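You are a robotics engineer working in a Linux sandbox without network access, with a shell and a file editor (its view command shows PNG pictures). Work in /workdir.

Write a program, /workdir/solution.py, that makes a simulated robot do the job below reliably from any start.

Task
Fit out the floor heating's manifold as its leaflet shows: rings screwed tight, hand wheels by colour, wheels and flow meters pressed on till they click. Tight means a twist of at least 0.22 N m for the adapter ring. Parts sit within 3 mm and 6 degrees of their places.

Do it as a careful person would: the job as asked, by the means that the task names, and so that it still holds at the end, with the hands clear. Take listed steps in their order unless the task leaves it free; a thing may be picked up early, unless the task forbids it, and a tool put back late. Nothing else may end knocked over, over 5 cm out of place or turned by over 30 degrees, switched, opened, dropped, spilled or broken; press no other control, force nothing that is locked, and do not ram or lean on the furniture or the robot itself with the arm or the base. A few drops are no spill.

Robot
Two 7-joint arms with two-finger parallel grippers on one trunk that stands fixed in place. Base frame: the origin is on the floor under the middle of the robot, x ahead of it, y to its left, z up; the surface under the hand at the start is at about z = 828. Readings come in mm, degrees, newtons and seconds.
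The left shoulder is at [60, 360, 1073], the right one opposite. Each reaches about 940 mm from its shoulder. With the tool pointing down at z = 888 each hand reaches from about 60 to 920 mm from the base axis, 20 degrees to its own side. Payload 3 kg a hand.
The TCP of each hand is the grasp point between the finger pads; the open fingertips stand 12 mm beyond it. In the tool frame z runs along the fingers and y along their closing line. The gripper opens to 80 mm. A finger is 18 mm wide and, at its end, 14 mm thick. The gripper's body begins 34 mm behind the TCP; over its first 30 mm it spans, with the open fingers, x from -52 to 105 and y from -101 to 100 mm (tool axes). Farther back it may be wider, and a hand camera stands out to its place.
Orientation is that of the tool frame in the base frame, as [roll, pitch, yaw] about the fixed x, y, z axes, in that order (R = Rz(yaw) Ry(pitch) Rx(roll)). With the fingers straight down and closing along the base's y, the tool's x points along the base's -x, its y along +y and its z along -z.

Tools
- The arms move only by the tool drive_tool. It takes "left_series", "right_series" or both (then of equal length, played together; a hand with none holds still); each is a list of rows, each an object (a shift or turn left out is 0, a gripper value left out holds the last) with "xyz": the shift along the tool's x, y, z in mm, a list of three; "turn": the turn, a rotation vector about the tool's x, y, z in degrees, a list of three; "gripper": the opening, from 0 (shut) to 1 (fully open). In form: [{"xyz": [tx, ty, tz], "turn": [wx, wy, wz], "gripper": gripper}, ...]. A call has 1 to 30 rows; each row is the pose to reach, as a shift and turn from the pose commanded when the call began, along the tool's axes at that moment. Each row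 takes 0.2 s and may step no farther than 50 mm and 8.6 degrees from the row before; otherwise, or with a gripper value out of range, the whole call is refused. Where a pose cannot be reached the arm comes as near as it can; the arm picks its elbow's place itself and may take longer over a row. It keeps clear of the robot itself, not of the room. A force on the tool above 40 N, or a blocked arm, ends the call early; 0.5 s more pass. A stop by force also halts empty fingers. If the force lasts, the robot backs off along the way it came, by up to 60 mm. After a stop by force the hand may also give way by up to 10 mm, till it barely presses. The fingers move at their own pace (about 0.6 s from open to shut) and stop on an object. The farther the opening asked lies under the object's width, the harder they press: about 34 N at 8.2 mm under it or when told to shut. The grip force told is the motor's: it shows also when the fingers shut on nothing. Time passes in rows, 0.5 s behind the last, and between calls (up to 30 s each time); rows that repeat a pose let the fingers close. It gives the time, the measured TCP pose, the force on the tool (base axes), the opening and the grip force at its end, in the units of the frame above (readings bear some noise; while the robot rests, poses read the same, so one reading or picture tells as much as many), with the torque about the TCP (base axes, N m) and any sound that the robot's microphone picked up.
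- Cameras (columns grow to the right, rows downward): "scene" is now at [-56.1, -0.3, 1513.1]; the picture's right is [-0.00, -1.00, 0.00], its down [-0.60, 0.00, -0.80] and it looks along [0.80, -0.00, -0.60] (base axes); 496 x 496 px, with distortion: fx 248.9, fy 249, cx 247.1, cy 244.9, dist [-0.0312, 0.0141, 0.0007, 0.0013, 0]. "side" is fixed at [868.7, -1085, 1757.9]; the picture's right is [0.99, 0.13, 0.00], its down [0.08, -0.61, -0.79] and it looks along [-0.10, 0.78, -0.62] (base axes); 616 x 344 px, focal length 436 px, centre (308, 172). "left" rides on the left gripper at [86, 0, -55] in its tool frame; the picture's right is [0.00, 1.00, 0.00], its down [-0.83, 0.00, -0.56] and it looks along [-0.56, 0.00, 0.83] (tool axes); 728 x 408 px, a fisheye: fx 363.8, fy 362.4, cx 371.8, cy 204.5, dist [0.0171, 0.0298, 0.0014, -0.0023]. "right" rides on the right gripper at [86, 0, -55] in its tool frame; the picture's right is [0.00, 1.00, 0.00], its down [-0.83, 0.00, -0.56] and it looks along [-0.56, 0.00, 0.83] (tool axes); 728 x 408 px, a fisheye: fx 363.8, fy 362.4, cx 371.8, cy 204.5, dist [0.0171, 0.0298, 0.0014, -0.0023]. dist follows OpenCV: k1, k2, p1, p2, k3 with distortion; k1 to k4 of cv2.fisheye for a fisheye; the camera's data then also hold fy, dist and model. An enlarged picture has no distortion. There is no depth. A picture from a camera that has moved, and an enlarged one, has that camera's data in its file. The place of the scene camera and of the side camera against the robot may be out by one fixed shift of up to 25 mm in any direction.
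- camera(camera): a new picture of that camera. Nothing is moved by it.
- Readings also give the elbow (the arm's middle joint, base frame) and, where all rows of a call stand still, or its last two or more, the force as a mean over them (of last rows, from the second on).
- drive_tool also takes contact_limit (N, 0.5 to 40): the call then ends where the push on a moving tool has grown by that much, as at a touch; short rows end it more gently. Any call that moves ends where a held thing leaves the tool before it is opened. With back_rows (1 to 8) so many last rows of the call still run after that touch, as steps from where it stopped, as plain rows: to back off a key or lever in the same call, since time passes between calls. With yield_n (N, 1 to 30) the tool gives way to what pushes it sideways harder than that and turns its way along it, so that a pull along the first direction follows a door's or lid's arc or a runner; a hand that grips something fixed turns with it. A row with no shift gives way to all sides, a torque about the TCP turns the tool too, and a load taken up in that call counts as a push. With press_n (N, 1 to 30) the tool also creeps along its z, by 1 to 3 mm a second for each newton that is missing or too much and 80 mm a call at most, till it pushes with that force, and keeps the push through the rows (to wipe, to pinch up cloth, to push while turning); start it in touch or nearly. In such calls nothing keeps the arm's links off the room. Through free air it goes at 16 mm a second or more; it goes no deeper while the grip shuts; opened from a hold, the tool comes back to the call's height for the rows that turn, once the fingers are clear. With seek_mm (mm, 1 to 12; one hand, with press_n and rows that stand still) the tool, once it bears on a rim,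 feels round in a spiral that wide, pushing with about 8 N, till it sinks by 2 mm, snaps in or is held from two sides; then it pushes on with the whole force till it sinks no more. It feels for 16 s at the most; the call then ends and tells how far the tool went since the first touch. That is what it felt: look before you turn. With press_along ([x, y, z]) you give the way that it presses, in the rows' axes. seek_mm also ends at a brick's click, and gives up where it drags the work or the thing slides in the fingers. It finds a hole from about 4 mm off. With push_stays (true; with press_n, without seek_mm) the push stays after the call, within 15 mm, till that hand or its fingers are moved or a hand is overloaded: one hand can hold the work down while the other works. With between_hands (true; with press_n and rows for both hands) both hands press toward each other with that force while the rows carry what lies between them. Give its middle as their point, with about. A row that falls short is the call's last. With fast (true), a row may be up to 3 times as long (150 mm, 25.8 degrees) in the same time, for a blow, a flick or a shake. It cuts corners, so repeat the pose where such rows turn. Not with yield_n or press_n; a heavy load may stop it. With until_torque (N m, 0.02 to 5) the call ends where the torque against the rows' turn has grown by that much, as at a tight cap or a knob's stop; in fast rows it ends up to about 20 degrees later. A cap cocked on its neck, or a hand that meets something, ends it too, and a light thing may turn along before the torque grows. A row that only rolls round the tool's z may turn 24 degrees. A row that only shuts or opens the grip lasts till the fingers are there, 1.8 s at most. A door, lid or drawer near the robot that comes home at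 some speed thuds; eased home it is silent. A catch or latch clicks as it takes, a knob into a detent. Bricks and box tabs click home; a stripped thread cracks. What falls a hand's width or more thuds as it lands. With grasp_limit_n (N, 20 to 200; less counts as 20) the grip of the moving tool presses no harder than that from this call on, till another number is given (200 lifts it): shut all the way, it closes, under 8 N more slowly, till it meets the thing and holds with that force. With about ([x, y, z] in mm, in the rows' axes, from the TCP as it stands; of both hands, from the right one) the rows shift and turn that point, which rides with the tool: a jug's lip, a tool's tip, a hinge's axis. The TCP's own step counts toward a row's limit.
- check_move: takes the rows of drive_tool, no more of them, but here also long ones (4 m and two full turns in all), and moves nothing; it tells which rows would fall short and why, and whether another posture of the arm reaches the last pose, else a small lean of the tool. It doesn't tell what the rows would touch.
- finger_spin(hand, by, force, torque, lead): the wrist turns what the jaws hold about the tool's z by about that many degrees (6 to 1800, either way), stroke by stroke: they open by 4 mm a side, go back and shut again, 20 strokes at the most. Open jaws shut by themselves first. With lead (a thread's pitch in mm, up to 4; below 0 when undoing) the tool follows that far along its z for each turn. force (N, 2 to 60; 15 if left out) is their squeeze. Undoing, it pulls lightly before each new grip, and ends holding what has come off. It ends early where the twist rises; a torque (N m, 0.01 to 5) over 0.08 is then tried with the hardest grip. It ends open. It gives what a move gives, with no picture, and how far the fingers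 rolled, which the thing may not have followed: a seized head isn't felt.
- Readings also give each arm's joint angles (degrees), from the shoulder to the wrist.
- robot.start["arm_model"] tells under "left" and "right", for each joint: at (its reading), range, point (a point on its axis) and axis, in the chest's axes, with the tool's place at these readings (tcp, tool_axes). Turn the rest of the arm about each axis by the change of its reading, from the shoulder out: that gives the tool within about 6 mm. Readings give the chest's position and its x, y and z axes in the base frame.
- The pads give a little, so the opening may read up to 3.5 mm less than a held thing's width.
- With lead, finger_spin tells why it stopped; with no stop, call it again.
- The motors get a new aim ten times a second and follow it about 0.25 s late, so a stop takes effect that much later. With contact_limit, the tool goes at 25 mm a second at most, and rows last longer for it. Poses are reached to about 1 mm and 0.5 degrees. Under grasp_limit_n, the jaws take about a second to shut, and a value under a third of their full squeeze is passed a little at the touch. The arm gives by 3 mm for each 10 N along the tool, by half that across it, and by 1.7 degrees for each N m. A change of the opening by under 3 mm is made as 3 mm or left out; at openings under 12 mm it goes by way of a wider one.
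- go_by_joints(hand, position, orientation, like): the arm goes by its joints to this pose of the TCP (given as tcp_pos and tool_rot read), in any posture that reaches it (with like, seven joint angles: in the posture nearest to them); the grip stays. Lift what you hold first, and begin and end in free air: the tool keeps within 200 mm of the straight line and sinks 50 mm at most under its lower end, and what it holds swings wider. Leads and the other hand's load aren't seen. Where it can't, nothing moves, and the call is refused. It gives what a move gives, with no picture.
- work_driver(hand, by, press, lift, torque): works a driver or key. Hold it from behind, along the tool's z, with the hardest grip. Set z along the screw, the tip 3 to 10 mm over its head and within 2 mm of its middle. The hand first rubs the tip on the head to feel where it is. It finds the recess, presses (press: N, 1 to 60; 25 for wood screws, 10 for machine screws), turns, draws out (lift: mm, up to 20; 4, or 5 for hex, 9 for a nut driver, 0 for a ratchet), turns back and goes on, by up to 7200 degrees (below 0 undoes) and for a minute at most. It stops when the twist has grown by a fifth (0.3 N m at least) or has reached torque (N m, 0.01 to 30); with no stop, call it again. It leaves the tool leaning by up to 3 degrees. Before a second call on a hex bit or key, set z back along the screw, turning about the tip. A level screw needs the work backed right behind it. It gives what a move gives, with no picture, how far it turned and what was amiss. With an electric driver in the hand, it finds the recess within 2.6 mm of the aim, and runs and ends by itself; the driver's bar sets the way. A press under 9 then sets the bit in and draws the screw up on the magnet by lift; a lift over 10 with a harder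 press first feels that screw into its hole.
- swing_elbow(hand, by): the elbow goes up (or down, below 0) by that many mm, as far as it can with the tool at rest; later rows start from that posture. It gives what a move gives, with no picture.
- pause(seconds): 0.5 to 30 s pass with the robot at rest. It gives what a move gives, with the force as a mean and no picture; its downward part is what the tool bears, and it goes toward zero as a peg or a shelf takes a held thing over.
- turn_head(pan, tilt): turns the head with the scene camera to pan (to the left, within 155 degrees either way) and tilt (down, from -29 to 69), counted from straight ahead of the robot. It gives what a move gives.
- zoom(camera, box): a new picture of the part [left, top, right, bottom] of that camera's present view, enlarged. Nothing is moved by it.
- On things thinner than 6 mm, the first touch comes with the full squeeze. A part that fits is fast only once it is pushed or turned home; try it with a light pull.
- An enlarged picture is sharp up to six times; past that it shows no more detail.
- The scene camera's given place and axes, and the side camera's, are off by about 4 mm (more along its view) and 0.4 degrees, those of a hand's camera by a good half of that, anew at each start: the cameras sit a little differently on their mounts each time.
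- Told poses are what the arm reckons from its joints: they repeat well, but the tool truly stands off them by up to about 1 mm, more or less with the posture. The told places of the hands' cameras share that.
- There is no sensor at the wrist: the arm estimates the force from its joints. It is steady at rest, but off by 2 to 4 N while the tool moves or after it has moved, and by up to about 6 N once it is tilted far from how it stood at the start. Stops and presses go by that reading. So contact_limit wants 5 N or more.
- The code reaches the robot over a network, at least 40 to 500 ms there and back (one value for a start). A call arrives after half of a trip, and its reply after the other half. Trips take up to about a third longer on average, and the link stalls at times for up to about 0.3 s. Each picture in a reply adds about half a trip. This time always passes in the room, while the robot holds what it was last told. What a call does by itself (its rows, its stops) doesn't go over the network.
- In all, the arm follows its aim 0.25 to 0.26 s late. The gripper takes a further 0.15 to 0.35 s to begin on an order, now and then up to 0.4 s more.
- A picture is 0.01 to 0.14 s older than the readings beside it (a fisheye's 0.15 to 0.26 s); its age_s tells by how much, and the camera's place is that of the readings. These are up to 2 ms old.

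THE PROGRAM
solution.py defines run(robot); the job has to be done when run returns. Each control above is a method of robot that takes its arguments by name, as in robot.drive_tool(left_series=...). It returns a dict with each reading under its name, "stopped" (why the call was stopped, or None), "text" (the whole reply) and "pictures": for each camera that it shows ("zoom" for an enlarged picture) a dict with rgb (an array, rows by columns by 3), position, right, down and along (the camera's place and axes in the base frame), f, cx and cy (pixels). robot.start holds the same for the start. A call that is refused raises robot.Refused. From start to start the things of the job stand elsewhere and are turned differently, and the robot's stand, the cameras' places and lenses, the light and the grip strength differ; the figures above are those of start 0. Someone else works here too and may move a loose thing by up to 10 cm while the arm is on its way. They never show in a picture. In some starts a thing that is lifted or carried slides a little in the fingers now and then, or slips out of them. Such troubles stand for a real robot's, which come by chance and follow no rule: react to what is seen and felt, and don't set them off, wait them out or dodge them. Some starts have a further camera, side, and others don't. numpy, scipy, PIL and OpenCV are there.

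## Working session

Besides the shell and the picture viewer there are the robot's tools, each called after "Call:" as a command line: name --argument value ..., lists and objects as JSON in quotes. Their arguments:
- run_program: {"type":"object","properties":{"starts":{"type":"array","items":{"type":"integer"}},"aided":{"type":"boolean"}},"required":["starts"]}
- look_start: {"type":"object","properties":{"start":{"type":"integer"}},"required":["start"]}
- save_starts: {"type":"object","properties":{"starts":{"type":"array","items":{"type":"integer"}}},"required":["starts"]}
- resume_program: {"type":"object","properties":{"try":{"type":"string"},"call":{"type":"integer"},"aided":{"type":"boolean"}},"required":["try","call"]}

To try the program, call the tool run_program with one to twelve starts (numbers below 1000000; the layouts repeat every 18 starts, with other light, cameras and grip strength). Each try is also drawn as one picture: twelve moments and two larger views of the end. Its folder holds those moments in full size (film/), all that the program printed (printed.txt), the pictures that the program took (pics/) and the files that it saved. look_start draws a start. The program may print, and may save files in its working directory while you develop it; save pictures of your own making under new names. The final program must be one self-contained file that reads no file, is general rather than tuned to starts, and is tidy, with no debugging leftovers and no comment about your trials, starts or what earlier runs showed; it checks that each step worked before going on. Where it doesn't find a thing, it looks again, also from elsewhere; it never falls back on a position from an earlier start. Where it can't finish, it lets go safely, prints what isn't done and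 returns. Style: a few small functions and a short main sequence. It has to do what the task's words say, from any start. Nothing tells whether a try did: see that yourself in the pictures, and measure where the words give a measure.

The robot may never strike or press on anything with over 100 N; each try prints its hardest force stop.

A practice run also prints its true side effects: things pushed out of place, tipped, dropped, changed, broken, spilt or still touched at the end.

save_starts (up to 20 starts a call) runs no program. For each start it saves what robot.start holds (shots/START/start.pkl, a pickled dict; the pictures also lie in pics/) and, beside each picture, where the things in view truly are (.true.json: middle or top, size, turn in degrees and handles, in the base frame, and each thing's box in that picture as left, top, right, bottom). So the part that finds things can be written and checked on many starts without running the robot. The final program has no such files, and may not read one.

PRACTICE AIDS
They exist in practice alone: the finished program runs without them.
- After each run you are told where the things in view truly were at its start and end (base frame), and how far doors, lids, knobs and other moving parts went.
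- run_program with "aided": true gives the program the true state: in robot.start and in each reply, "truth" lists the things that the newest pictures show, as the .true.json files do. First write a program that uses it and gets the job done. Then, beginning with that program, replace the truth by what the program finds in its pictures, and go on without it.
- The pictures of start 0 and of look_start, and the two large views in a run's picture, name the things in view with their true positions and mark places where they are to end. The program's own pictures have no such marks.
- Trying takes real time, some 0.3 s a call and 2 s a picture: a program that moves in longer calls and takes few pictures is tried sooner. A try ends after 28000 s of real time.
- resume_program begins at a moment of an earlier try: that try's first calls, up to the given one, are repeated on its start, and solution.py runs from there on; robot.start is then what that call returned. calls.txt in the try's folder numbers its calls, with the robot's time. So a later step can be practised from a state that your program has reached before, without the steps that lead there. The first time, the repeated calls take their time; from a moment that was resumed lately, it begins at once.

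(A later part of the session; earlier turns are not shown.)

```bash
cd /workdir && wc -l src/*.py && cat src/1_base.py src/2_vision.py
```

```text
  260 src/1_base.py
  244 src/2_vision.py
  130 src/3_find.py
  235 src/4_arm.py
  297 src/5_plan.py
  432 src/6_job.py
 1598 total
"""Fit out a floor heating manifold: valve inserts, adapter rings, hand wheels, flow meters.

Lengths are in mm, angles in degrees, places in the robot's base frame.
"""
import itertools
from contextlib import suppress
from dataclasses import dataclass, replace

import cv2
import numpy as np
from scipy.spatial.transform import Rotation

X, Y, UP = np.eye(3)
FLAT = np.array([1.0, 1.0, 0.0])
COUNTER = 828.0
LEAD = 1.5  # of the rings' thread


class Trouble(Exception):
    """A step did not work out."""


class Lost(Trouble):
    """A part has left the fingers."""


def unit(v):
    return v / (np.linalg.norm(v, axis=-1, keepdims=True) + 1e-12)


def grid(*spans):
    return np.array(list(itertools.product(*(np.linspace(*span) for span in spans))))


def turn(axis, degrees):
    x, y, z = axis
    cross = np.array([[0, -z, y], [z, 0, -x], [-y, x, 0]])
    angle = np.radians(degrees)
    return np.eye(3) + np.sin(angle) * cross + (1 - np.cos(angle)) * cross @ cross


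def rotation(vector):
    return Rotation.from_rotvec(vector, degrees=True).as_matrix()


def rotation_vector(matrix):
    return Rotation.from_matrix(matrix).as_rotvec(degrees=True)


def swing(a, b):
    """The rotation vector of the shortest turn from direction a to direction b."""
    axis = np.cross(a, b)
    sine = np.linalg.norm(axis)
    return (axis / sine if sine > 1e-9 else X) * np.degrees(np.arctan2(sine, a @ b))


def bearing(v):
    return np.degrees(np.arctan2(v[1], v[0]))


def tilt_of(direction):
    return np.degrees(np.arccos(np.clip(direction[2], -1, 1)))


def tool_axes(heading, lean=0.0):
    """Fingers down, tips leaning along the heading; the camera is on the side it comes from."""
    return turn(UP, heading) @ np.diag([-1.0, 1.0, -1.0]) @ turn(Y, -lean)


@dataclass(eq=False)
class Pose:
    """A place and axes: of a hand's TCP, or of a thing's middle on the counter (x away, y left)."""
    origin: np.ndarray
    axes: np.ndarray
    score: float = 0.0

    def place(self, *local):
        return self.origin + self.axes @ np.array(local, float)

    def local(self, point):
        return (point - self.origin) @ self.axes

    def moved(self, matrix, shift):
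        return replace(self, origin=matrix @ self.origin + shift, axes=matrix @ self.axes)

    def shifted(self, shift):
        return replace(self, origin=self.origin + shift)

    @property
    def lean(self):
        return tilt_of(-self.axes[:, 2])

    @property
    def heading(self):
        return bearing(-self.axes[:, 0])

    def resembles(self, other):
        return (np.linalg.norm(self.origin - other.origin) < 12
                and np.linalg.norm(rotation_vector(self.axes.T @ other.axes)) < 18)


# ------------------------------------------------------------------------------- the things

@dataclass(frozen=True)
class Shape:
    """A round thing.

    Bands are (from, to, radius, radius, colour), lines drawn on it (height, radius), and the
    bore is (height, radius, colour). Tilts are those at which it can rest. Grips are the heights
    down to which the fingertips may reach. It slides in by `depth`, and then rests `proud`
    above its seat.
    """
    name: str
    colour: str
    bands: tuple
    lines: tuple = ()
    bore: tuple = (0, 0, None)
    tilts: tuple = (0,)
    grips: tuple = ()
    depth: float = 0.0
    proud: float = 0.0
    clicks: bool = False
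    doubt: float = 1.15  # a lower likeness than this is taken for something else

    @property
    def height(self):
        return self.bands[-1][1]

    @property
    def radius(self):
        return max(max(band[2:4]) for band in self.bands)

    def colours(self, tilt):
        """The bands' colours. One that mirrors looks like the floor as long as it stands."""
        mirrored = self.colour if tilt > 20 else None
        return np.array([mirrored if band[4] == "mirror" else band[4] for band in self.bands], object)

    def heart(self, tilt):
        """The height of the middle of its main colour."""
        return np.mean([band[:2] for band, colour in zip(self.bands, self.colours(tilt))
                        if colour == self.colour])

    def sag(self, tilt):
        """How far it reaches below its foot at a tilt."""
        sine, cosine = np.sin(np.radians(tilt)), np.cos(np.radians(tilt))
        return max(b[2 + end] * sine - b[end] * cosine for b in self.bands for end in (0, 1))

    def radius_at(self, h):
        heights = [v for band in self.bands for v in (band[0], band[1] - 1e-6)]
        return np.interp(h, heights, [r for band in self.bands for r in band[2:4]], -1, -1)


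INSERT = Shape("valve insert", "steel",
               ((0, 1.6, 6.6, 7.8, "mirror"), (1.6, 20, 7.8, 7.8, "mirror"),
                (20, 23, 11.8, 11.8, "steel"), (23, 36, 7.7, 7.7, "steel"), (36, 41, 1.5, 1.5, "steel")),
               lines=((5.2, 7.9), (7, 7.9), (12.2, 7.9), (14, 7.9)),
               tilts=(0, 78.7), grips=(26,), depth=20, doubt=0.85)
RING = Shape("adapter ring", "black", ((0, 16, 17.6, 17.6, "black"),), bore=(16, 8.5, None),
             tilts=(0, 90), grips=(3, 10), depth=10, proud=4)
METER = Shape("flow meter", "red",
              ((0, 15, 6.3, 6.3, "brass"), (15, 29, 12.1, 12.1, "red"), (29, 62.5, 7.9, 7.9, None)),
              lines=((5.9, 6.4), (7.1, 6.4), (36, 7.9), (42, 7.9), (48, 7.9), (54, 7.9)),
              tilts=(0, 97.4), grips=(32, 16), depth=14, clicks=True, proud=1.5, doubt=0.92)
WHEELS = {colour: Shape(colour + " hand wheel", colour,
                        ((0, 35, 21.6, 20.2, colour), (35, 40, 20.2, 18.2, colour)),
                        tilts=(0, 92.3), grips=(17,), depth=8, clicks=True, proud=1.2)
          for colour in ("red", "yellow", "green", "blue")}
SPIGOT = Shape("spigot", None, ((0, 16, 12.5, 12.5, "brass"),), bore=(16, 8.25, "bore"))
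SOCKET = Shape("socket", None, ((0, 16, 12.3, 12.3, "brass"),), ((16, 8.4),), (13.8, 6.95, "bore"))


@dataclass(eq=False)
class Part:
    """A round thing at a place: the middle of its lower end and the direction to its upper."""
    shape: Shape
    foot: np.ndarray
    axis: np.ndarray
    score: float = 0.0

    def at(self, height):
        return self.foot + height * self.axis

    @property
    def middle(self):
        return self.at(self.shape.height / 2)

    @property
    def tilt(self):
        return tilt_of(self.axis)

    def moved(self, matrix, shift):
        return replace(self, foot=matrix @ self.foot + shift, axis=matrix @ self.axis)

    def seen_from(self, pose):
        return self.moved(pose.axes.T, -pose.origin @ pose.axes)

    def carried_by(self, pose):
        return self.moved(pose.axes, pose.origin)


@dataclass(eq=False)
class Tray(Pose):
    name: str = ""
    HALF, FLOOR, RIM = np.array([99.0, 130.0]), 4.0, 12.5
    CUPS = {"green tray": [(48.3, y, 11.5, 18) for y in (96, 32, -32, -96)],
            "white tray": [(x, y, 10.3, 16) for x, y in
                           ((49.5, -45), (-20.4, -45), (19.6, -98), (-55.3, -98))]}
    REPEATS = ()

    def holds(self, point):
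        return bool(np.all(abs(self.local(point)[:2]) < self.HALF))

    def cups(self):
        return [Part(Shape("cup", None, ((0, top, r, r, None),)), self.place(x, y, 0), UP)
                for x, y, r, top in self.CUPS[self.name]]

    def corners(self, inset=0.0):
        x, y = self.HALF - inset
        return [self.place(a * x, b * y, self.RIM) for a, b in ((1, 1), (1, -1), (-1, -1), (-1, 1))]

    def marks(self, eye):
        corners, edges, spots = self.corners(), [], []
        for a, b in zip(corners, np.roll(corners, -1, 0)):
            out = np.cross(UP, unit(b - a))
            line = np.linspace(a, b, 40)[3:-3]
            if (eye - a) @ out > 0.35 * (eye - a) @ UP:
                line = line - 3.5 * out - (self.RIM - 2) * UP
            edges += [[*point, *unit(b - a)] for point in line]
            spots += [[*point + off * out, weight / 28] for point in line[2::5] for off, weight in
                      ((-45, 0.3), (-12, 0.3), (-2.5, 0.4), (2.5, -0.6), (9, -0.4))]
        return Marks(np.array(edges), {self.name: np.array(spots)})


@dataclass(eq=False)
class Manifold(Pose):
    """Stations count from left to right; `fitted` lists (shape, station) of what is on it."""
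    fitted: tuple = ()
    name = "manifold"
    ACROSS = (93.0, 31.0, -31.0, -93.0)
    BACK, FRONT = 42.0, -36.2
    REPEATS = (-62.0, 62.0)  # shifted sideways by these, it looks much the same

    def seat(self, shape, station):
        """A part as it sits when it is home."""
        x, z = {SPIGOT: (self.BACK, 64), INSERT: (self.BACK, 60), RING: (self.BACK, 72),
                SOCKET: (self.FRONT, 48), METER: (self.FRONT, 49)}.get(shape, (self.BACK, 79))
        return Part(shape, self.place(x, self.ACROSS[station], z), UP)

    def parts(self):
        own = itertools.product((SPIGOT, SOCKET), range(4))
        return [self.seat(shape, station) for shape, station in (*own, *self.fitted)]

    def marks(self, eye):
        marks = marks_of(self.parts(), eye)
        bars = np.array([[*self.place(x, sign * y, z), weight / 20]
                         for x, z in ((self.FRONT, 46), (self.BACK, 59)) for sign in (-1, 1)
                         for y, weight in ((62, 0.5), (114, 1), (142, -1), (165, -1))])
        marks.spots["brass"] = np.vstack([marks.spots.get("brass", bars[:0]), bars])
        return marks


# ----------------------------------------------------------------------------------- seeing

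COLOURS = {  # hue, its tolerance, range of saturation, range of brightness
    "red": (1, 11, 0.6, 2, 0.07, 2), "yellow": (52, 9, 0.58, 2, 0.25, 2),
    "green": (124, 22, 0.45, 2, 0.12, 2), "blue": (223, 25, 0.5, 2, 0.07, 2),
    "brass": (38, 15, 0.62, 2, 0.1, 2), "bore": (0, 999, -1, 2, -1, 0.1),
    "black": (0, 999, -1, 0.24, -1, 0.26), "steel": (0, 999, -1, 0.32, 0.2, 2),
    "wood": (24, 9, 0.38, 0.76, 0.1, 2), "pad": (0, 999, -1, 2, -1, 0.26),
    "green tray": (140, 30, 0.25, 2, -1, 2), "white tray": (0, 999, -1, 0.28, 0.3, 2)}


def blur(image, sigma):
    return cv2.GaussianBlur(image, (0, 0), sigma) if sigma else image


def above(value, limit, softness):
    return np.clip(0.5 + (value - limit) / softness, 0, 1)


class View:
    """A hand camera's picture; `fix` is a shift of the camera along its own axes."""

    def __init__(self, picture, fix=(0, 0, 0)):
        self.picture = picture
        self.axes = np.array([picture[key] for key in ("right", "down", "along")], float)
        self.eye = picture["position"] + fix @ self.axes
        self.rgb = np.asarray(picture["rgb"], np.float32) / 255
        self.free = np.ones(self.rgb.shape[:2], np.float32)
        self.maps = {("free", 0): self.free}

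    def hide(self, corners):
        """Disregard what lies behind a solid with these corners."""
        cv2.fillConvexPoly(self.free, cv2.convexHull(self.pixels(corners).astype(np.int32)), 0)

    def pixels(self, points):
        picture = self.picture
        x, y, z = np.moveaxis((points - self.eye) @ self.axes.T, -1, 0)
        k, r = picture["dist"], np.sqrt(x * x + y * y) + 1e-9
        t = np.arctan2(r, z)
        s = t * t
        gain = t * (1 + s * (k[0] + s * (k[1] + s * (k[2] + s * k[3])))) / r
        return np.stack([picture["cx"] + picture["f"] * gain * x,
                         picture["cy"] + picture["fy"] * gain * y], -1)

    def shows(self, points, margin=3):
        uv = self.pixels(points)
        return np.all((uv > margin) & (uv < np.array(self.rgb.shape[1::-1]) - margin), -1)

    def map(self, name, sigma=0):
        """How much each pixel has of a colour; for "edges", the doubled direction of edges."""
        if (name, sigma) not in self.maps:
            self.maps[name, sigma] = (blur(self.map(name), sigma) if sigma else
                                      self.edges() if name == "edges" else self.colour(name))
        return self.maps[name, sigma]

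    def colour(self, name):
        hue, spread, pale, vivid, dark, bright = COLOURS[name]
        h, s, v = cv2.split(cv2.cvtColor(blur(self.rgb, 1.0), cv2.COLOR_RGB2HSV))
        s = s * v / (v + 0.02)
        return (above(spread, abs((h - hue + 180) % 360 - 180), 6) * above(s, pale, 0.14)
                * above(vivid, s, 0.14) * above(v, dark, 0.08) * above(bright, v, 0.08) * self.free)

    def edges(self):
        smooth = blur(self.rgb, 0.9)
        gx, gy = (cv2.Sobel(smooth, -1, *order, scale=0.125) for order in ((1, 0), (0, 1)))
        xx, yy, xy = (gx * gx).sum(2), (gy * gy).sum(2), (gx * gy).sum(2)
        faint = 0.002 + 0.03 * blur(smooth.mean(2), 4)
        energy = np.sqrt((xx + yy + faint ** 2) * (blur(xx + yy, 2.5) + faint ** 2))
        return np.dstack([xx - yy, 2 * xy]) * (self.free / energy)[..., None]

    def sample(self, name, points, sigma=0):
        """The map's values at a grid (rows, columns, 3) of points."""
        uv = self.pixels(points).astype(np.float32)
        return cv2.remap(self.map(name, sigma), uv, None, cv2.INTER_LINEAR)


@dataclass
class Marks:
    """What a thing should look like.

    Edges are rows of point and tangent; spots are, for each colour, rows of point and weight.
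    """
    edges: np.ndarray
    spots: dict


def cross_axes(axis, towards):
    side = np.cross(axis, towards)
    side = unit(side if side @ side > 1e-6 else np.cross(axis, X + 0.1 * Y))
    return side, np.cross(side, axis)


def cast(part, starts, directions, steps, shrink=0.0):
    """At which height rays first enter a part, whether they do, and where."""
    points = starts[:, None] + steps[:, None] * directions[:, None] - part.foot
    h = points @ part.axis
    r = np.sqrt(np.maximum((points * points).sum(2) - h * h, 0))
    within = r < part.shape.radius_at(h) - shrink
    first = np.arange(len(h)), within.argmax(1)
    return h[first], within.any(1), points[first] + part.foot


def unhidden(points, eye, parts, reach=60):
    """Which points no part hides from the eye."""
    rays, free = unit(eye - points), np.ones(len(points), bool)
    for part in parts:
        near = free & (np.linalg.norm(np.cross(rays, part.middle - points), axis=1)
                       < np.hypot(part.shape.height / 2, part.shape.radius))
        free[near] = ~cast(part, points[near], rays[near], np.arange(0.8, reach, 1.5), 0.15)[1]
    return free


def outline(part, eye):
    """Points and tangents of those edges of a part that can be seen from the eye."""
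    shape, points, tangents = part.shape, [], []
    side, front = cross_axes(part.axis, eye - part.middle)
    circles = {(band[end], band[2 + end]) for band in shape.bands for end in (0, 1)}
    for h, r in [shape.bore[:2], *circles, *shape.lines]:
        angles = np.linspace(0, 2 * np.pi, int(2.6 * r), endpoint=False)[:, None]
        points += [part.at(h) + r * (np.cos(angles) * front + np.sin(angles) * side)]
        tangents += [np.cos(angles) * side - np.sin(angles) * front]
    for (low, high, r0, r1, _), sign in itertools.product(shape.bands, (-1, 1)):
        cosine = min(r0 / max((eye - part.middle) @ front, 1e-6), 1)
        out = cosine * front + sign * np.sqrt(1 - cosine ** 2) * side
        a, b = part.at(low) + r0 * out, part.at(high) + r1 * out
        count = int(np.linalg.norm(np.cross(unit(a - eye), b - a)) / 2.2)
        points += [a + (np.arange(count)[:, None] + 0.5) / max(count, 1) * (b - a)]
        tangents += [np.tile(unit(b - a), (count, 1))]
    bore, points, tangents = len(points[0]), np.vstack(points), np.vstack(tangents)
    seen = unhidden(points, eye, [part])
    seen[:bore] = (eye - part.at(shape.height)) @ part.axis > 0
    return np.column_stack([points, tangents])[seen]


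def colour_spots(part, eye):
    """Points that should show a colour (weight > 0) or should not show the main one (< 0)."""
    shape, gaze = part.shape, unit(part.middle - eye)
    side, along = cross_axes(gaze, part.axis)
    step, reach = max(shape.radius / 5, 2), np.hypot(shape.height / 2, shape.radius)
    u, v = np.meshgrid(*(np.arange(-(size // step) - 3, size // step + 4) * step
                         for size in (shape.radius, reach)))
    plane = part.middle + u.reshape(-1, 1) * side + v.reshape(-1, 1) * along
    h, hit, points = cast(part, plane, unit(plane - eye), np.arange(-reach, reach, 1.2))
    colours = shape.colours(part.tilt)[np.searchsorted([band[1] for band in shape.bands[:-1]], h)]
    rays, mouth = plane - eye, part.at(shape.bore[0]) - eye
    off = rays * (mouth @ part.axis / (rays @ part.axis + 1e-9))[:, None] - mouth
    if mouth @ part.axis < 0:
        colours[np.linalg.norm(off, axis=1) < shape.bore[1]] = shape.bore[2]
    points, spots = np.where(hit[:, None], points, plane), {}
    for colour in set(colours[hit]) - {None}:
        own = hit & (colours == colour)
        weights = own / np.sqrt(own.sum() * np.sum(hit & colours.astype(bool)))
        if colour == shape.colour:
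            grown = cv2.dilate(own.reshape(u.shape).astype(np.uint8), np.ones((5, 5)))
            halo = (grown.ravel() > 0) & ~hit
            weights = weights - halo / max(halo.sum(), 1)
        spots[colour] = np.column_stack([points, weights])[weights != 0]
    return spots


def marks_of(parts, eye, screens=()):
    """The marks of some parts, without those that they or the screens hide from each other."""
    edges, spots = [], {}
    for part in parts:
        others = [other for other in (*parts, *screens) if other is not part]
        rows = outline(part, eye)
        edges.append(rows[unhidden(rows[:, :3], eye, others, 90)])
        for colour, rows in colour_spots(part, eye).items():
            spots.setdefault(colour, []).append(rows[unhidden(rows[:, :3], eye, others, 90)])
    spots = {colour: np.vstack(rows) for colour, rows in spots.items()}
    total = sum(np.maximum(rows[:, 3], 0).sum() for rows in spots.values())
    return Marks(np.vstack(edges), {colour: rows * [1, 1, 1, 1 / max(total, 0.3)]
                                    for colour, rows in spots.items() if len(rows)})


def colour_likeness(view, spots, matrices, shifts, sigma):
    return sum(view.sample(colour, rows[:, :3] @ matrices + shifts[:, None], sigma) @ rows[:, 3]
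               for colour, rows in spots.items())


def likeness(view, marks, matrices, shifts, sigma=0, colour_share=1.0):
    """How well the picture agrees with the marks, for each of many small moves of them."""
    shown = view.shows(marks.edges[:, :3])
    if shown.sum() < 12:
        return np.zeros(len(shifts))
    points, tangents = np.hsplit(marks.edges[shown], 2)
    dx, dy = unit(view.pixels(points + 0.1 * tangents) - view.pixels(points)).T
    wanted = np.column_stack([dy * dy - dx * dx, -2 * dx * dy]) / len(shown)
    matrices = matrices.transpose(0, 2, 1)
    edges = view.sample("edges", points @ matrices + shifts[:, None], sigma)
    colours = colour_likeness(view, marks.spots, matrices, shifts, sigma)
    return np.einsum("ijk,jk->i", edges, wanted) + colour_share * colours


def fit(view, marks, pivot, slides, turns=(), finest=0.15, stiffness=0.0):
    """Search, coarse to fine, the move of the marks that suits the picture best.

    Slides are vectors as long as the search is wide; turns likewise are rotation vectors about
    the pivot. Returns the move as matrix and shift, and its score.
    """
    slides, turns = np.reshape(slides, (-1, 3)), np.reshape(turns, (-1, 3))
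    count, widest = len(slides) + len(turns), np.linalg.norm(slides, axis=1).max()
    half = 3 if count < 4 else 2
    offsets = grid(*[(-1, 1, 2 * half + 1)] * count)
    scale = view.picture["f"] / np.linalg.norm(pivot - view.eye)
    best, span = np.zeros(count), 1.0
    while True:
        tries, step = best + span * offsets, span * widest / half
        matrices = rotation(tries[:, len(slides):] @ turns)
        shifts = pivot - matrices @ pivot + tries[:, :len(slides)] @ slides
        sigma = min((0, 1, 2, 4, 8), key=lambda s: abs(s - 0.4 * step * scale))
        scores = likeness(view, marks, matrices, shifts, sigma, min(step / 1.5, 1))
        k = np.argmax(scores - stiffness * (tries ** 2).sum(1))
        if step < finest:
            return matrices[k], shifts[k], likeness(view, marks, matrices[[k]], shifts[[k]])[0]
        best, span = tries[k], span * (0.4 if half == 3 else 0.5)


def fit_part(view, part, slides, turns=(), screens=(), plain=False, **options):
    marks = Marks(outline(part, view.eye), {}) if plain else marks_of([part], view.eye, screens)
    matrix, shift, score = fit(view, marks, part.middle, slides, turns, **options)
    return replace(part.moved(matrix, shift), score=score)


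def scan(view, marks, pivot, reach, step, yaws=(0,), most=1):
    """The level moves, within reach, at which the colours of the marks suit best."""
    gx, gy = np.meshgrid(*(np.arange(-size, size + 1, step) for size in reach))
    offsets = gx.reshape(-1, 1) * X + gy.reshape(-1, 1) * Y
    every = {colour: 1 + len(rows) // 140 for colour, rows in marks.spots.items()}
    spots = {colour: rows[::every[colour]] * [1, 1, 1, every[colour]]
             for colour, rows in marks.spots.items()}
    sigma = 2 if step * view.picture["f"] > 4 * np.linalg.norm(pivot - view.eye) else 1
    matrices = [turn(UP, yaw) for yaw in yaws]
    scores = np.array([colour_likeness(view, spots, m.T, offsets + pivot - m @ pivot, sigma)
                       for m in matrices])
    best = scores.max(0).reshape(gx.shape).astype(np.float32)
    peaks = np.flatnonzero((best == cv2.dilate(best, np.ones((7, 7)))) & (best > 0.15))
    moves = []
    for k in peaks[np.argsort(-best.ravel()[peaks])][:most]:
        matrix = matrices[scores[:, k].argmax()]
        moves.append((matrix, offsets[k] + pivot - matrix @ pivot))
    return moves
```

```bash
cd /workdir && cat src/3_find.py
```

```text
def refit_stand(view, stand, span=6.0):
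    marks = stand.marks(view.eye)
    matrix, shift, score = fit(view, marks, stand.origin, [span * X, span * Y], [span * UP / 2.4])
    return replace(stand.moved(matrix, shift), score=score)


def likeliest(things):
    return max(things, key=lambda thing: thing.score)


def find_stand(view, guess, reach):
    """Look for the manifold or a tray within reach of a guess."""
    moves = scan(view, guess.marks(view.eye), guess.origin, reach, 6, np.arange(-24, 25, 4), 3)
    best = likeliest([refit_stand(view, guess, 9),
                      *(refit_stand(view, guess.moved(*move), 9) for move in moves)])
    alike = [refit_stand(view, best.shifted(y * best.axes[:, 1]), 9) for y in guess.REPEATS]
    return refit_stand(view, likeliest([best, *alike]), 3)


def resting(shape, view, point, tilt, heading, floor_at):
    """The part at rest whose heart is seen where the point is."""
    axis = turn(UP, heading) @ turn(Y, tilt) @ UP
    heart = point
    for _ in range(2):
        z = floor_at(heart) + shape.sag(tilt) + shape.heart(tilt) * axis[2]
        heart = view.eye + (point - view.eye) * (z - view.eye[2]) / (point - view.eye)[2]
    return Part(shape, heart - shape.heart(tilt) * axis, axis)


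def refit_part(view, part, span=4.0, screens=(), finest=0.15):
    turns = [] if abs(part.axis[2]) > 0.9 else [2.5 * span * UP]
    return fit_part(view, part, [span * X, span * Y], turns, screens, finest=finest)


def refit_held(view, part, closing):
    """A part between the jaws, by its edges. It has slid along only if that suits much better."""
    still, *slid = (fit_part(view, replace(part, foot=part.at(h)), [1.5 * part.axis], plain=True)
                    for h in (0, -12, -9, -6, -4, 4, 7))
    if likeliest(slid).score > still.score + 0.12:
        part = likeliest(slid)
    ray = unit(part.middle - view.eye)
    return fit_part(view, part, [2.5 * ray, 4 * np.cross(closing, ray)], [7 * closing],
                    plain=True, stiffness=0.15)


def recognise(view, shape, point, floor_at, screens, tilts):
    """The way of resting in which a part at this point of the picture suits it best."""
    best = None
    for tilt in tilts:
        guesses = [resting(shape, view, point, tilt, heading, floor_at)
                   for heading in (range(0, 360, 24) if tilt else (0,))]
        rough = [fit_part(view, guess, [9 * X, 9 * Y], screens=screens, finest=1.5)
                 for guess in guesses]
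        for guess in sorted(rough, key=lambda part: -part.score)[:3]:
            part = refit_part(view, guess, 6, screens, 1)
            part = resting(shape, view, part.at(shape.heart(tilt)), tilt, bearing(part.axis), floor_at)
            part = refit_part(view, part, 2, screens)
            if best is None or part.score > best.score + 0.15 * (tilt not in shape.tilts):
                best = part
        if best.score > shape.doubt + 0.5:
            break
    return best


def find_parts(view, shape, centre, reach, floor_at, screens, most, tilts):
    """What may be parts of a shape, within reach of a centre."""
    guess = Part(shape, centre * FLAT + floor_at(centre) * UP, UP)
    moves = scan(view, marks_of([guess], view.eye), guess.foot, reach, 4, most=most)
    return [recognise(view, shape, guess.at(shape.heart(0)) + shift, floor_at, screens, tilts)
            for _, shift in moves]


def pad_marks(hand, width):
    """The black pads on the grey fingers, as the hand's camera sees them."""
    edges, spots = [], []
    for sign in (-1, 1):
        def at(outward, along):
            return hand.place(9, sign * (width / 2 + outward), along)

        for a, b in ((at(1, 9.3), at(8, 9.3)), (at(9.05, 8), at(9.05, -5)),
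                     (at(14.2, 8), at(14.2, -5)), (at(7.5, -6.5), at(0.3, -13.6))):
            edges += [[*point, *unit(b - a)] for point in np.linspace(a, b, 12)]
        spots += [[*at(outward, along), weight / 12] for along in (-3, 2, 7)
                  for outward, weight in ((2, 1), (7, 1), (11.6, -2))]
    return Marks(np.array(edges), {"pad": np.array(spots)})


def camera_fix(picture, hand, width):
    """How far a hand's camera is off its told place, by its view of the pads; and the likeness."""
    view, fits = View(picture), []
    ray = unit(hand.origin - view.eye)
    axes = np.array([*cross_axes(ray, hand.axes[:, 2]), ray])
    for start in grid((-3, 3, 2), (-3, 3, 2), (-4, 4, 2)) @ axes:
        _, shift, score = fit(view, pad_marks(hand.shifted(start), width), hand.origin, 4 * axes,
                              finest=0.04)
        fits.append((-view.axes @ (start + shift), score))
    return max(fits, key=lambda found: found[1])


def wood_ends(view, start, direction, length):
    """How far the bare counter is seen to go on from a point."""
    points = start + np.arange(length)[:, None] * direction
    other = (view.sample("wood", points[None])[0] < 0.4) & view.shows(points)
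    solid = np.convolve(other, np.ones(10), "valid") > 9.5
    return solid.argmax() if solid.any() else length


def find_leaflet(view, tray):
    """The nearest corner of the foot of the leaflet's easel, which stands left of a tray."""
    rows, side = np.arange(-40, 41, 10), Tray.HALF[1] + 4
    gaps = [side + wood_ends(view, tray.place(x, side, 0), tray.axes[:, 1], 150) for x in rows]
    slope = np.clip(np.median(np.subtract(gaps[4:], gaps[:-4])) / 40, -0.25, 0.25)
    edge = Pose(tray.place(0, np.median(gaps), 0), turn(UP, np.degrees(slope)) @ tray.axes)
    line = np.array([edge.place(x, 8, 0) for x in range(-165, 165)])
    hidden = 1 - view.sample("free", line[None])[0]
    other = 0.5 - view.sample("wood", line[None])[0] - 0.5 * hidden
    fits = np.convolve(other, np.r_[[-3] * 12, [1] * 192, [-3] * 12], "valid")
    return replace(edge, origin=line[fits.argmax() + 12] - 8 * edge.axes[:, 1])


def collar_colours(view, manifold):
    """The colour that is marked round each spigot."""
    rim = [r * turn(UP, angle) @ X for angle in range(0, 360, 10) for r in (14, 16)]
    spigots = [manifold.seat(SPIGOT, station) for station in range(4)]
    collars = np.array([spigot.at(-5) + rim for spigot in spigots])
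    seen = [unhidden(points, view.eye, spigots) for points in collars]
    shares = {colour: (view.sample(colour, collars) * seen).sum(1) for colour in WHEELS}
    return max(itertools.permutations(WHEELS),
               key=lambda order: sum(shares[colour][k] for k, colour in enumerate(order)))
```

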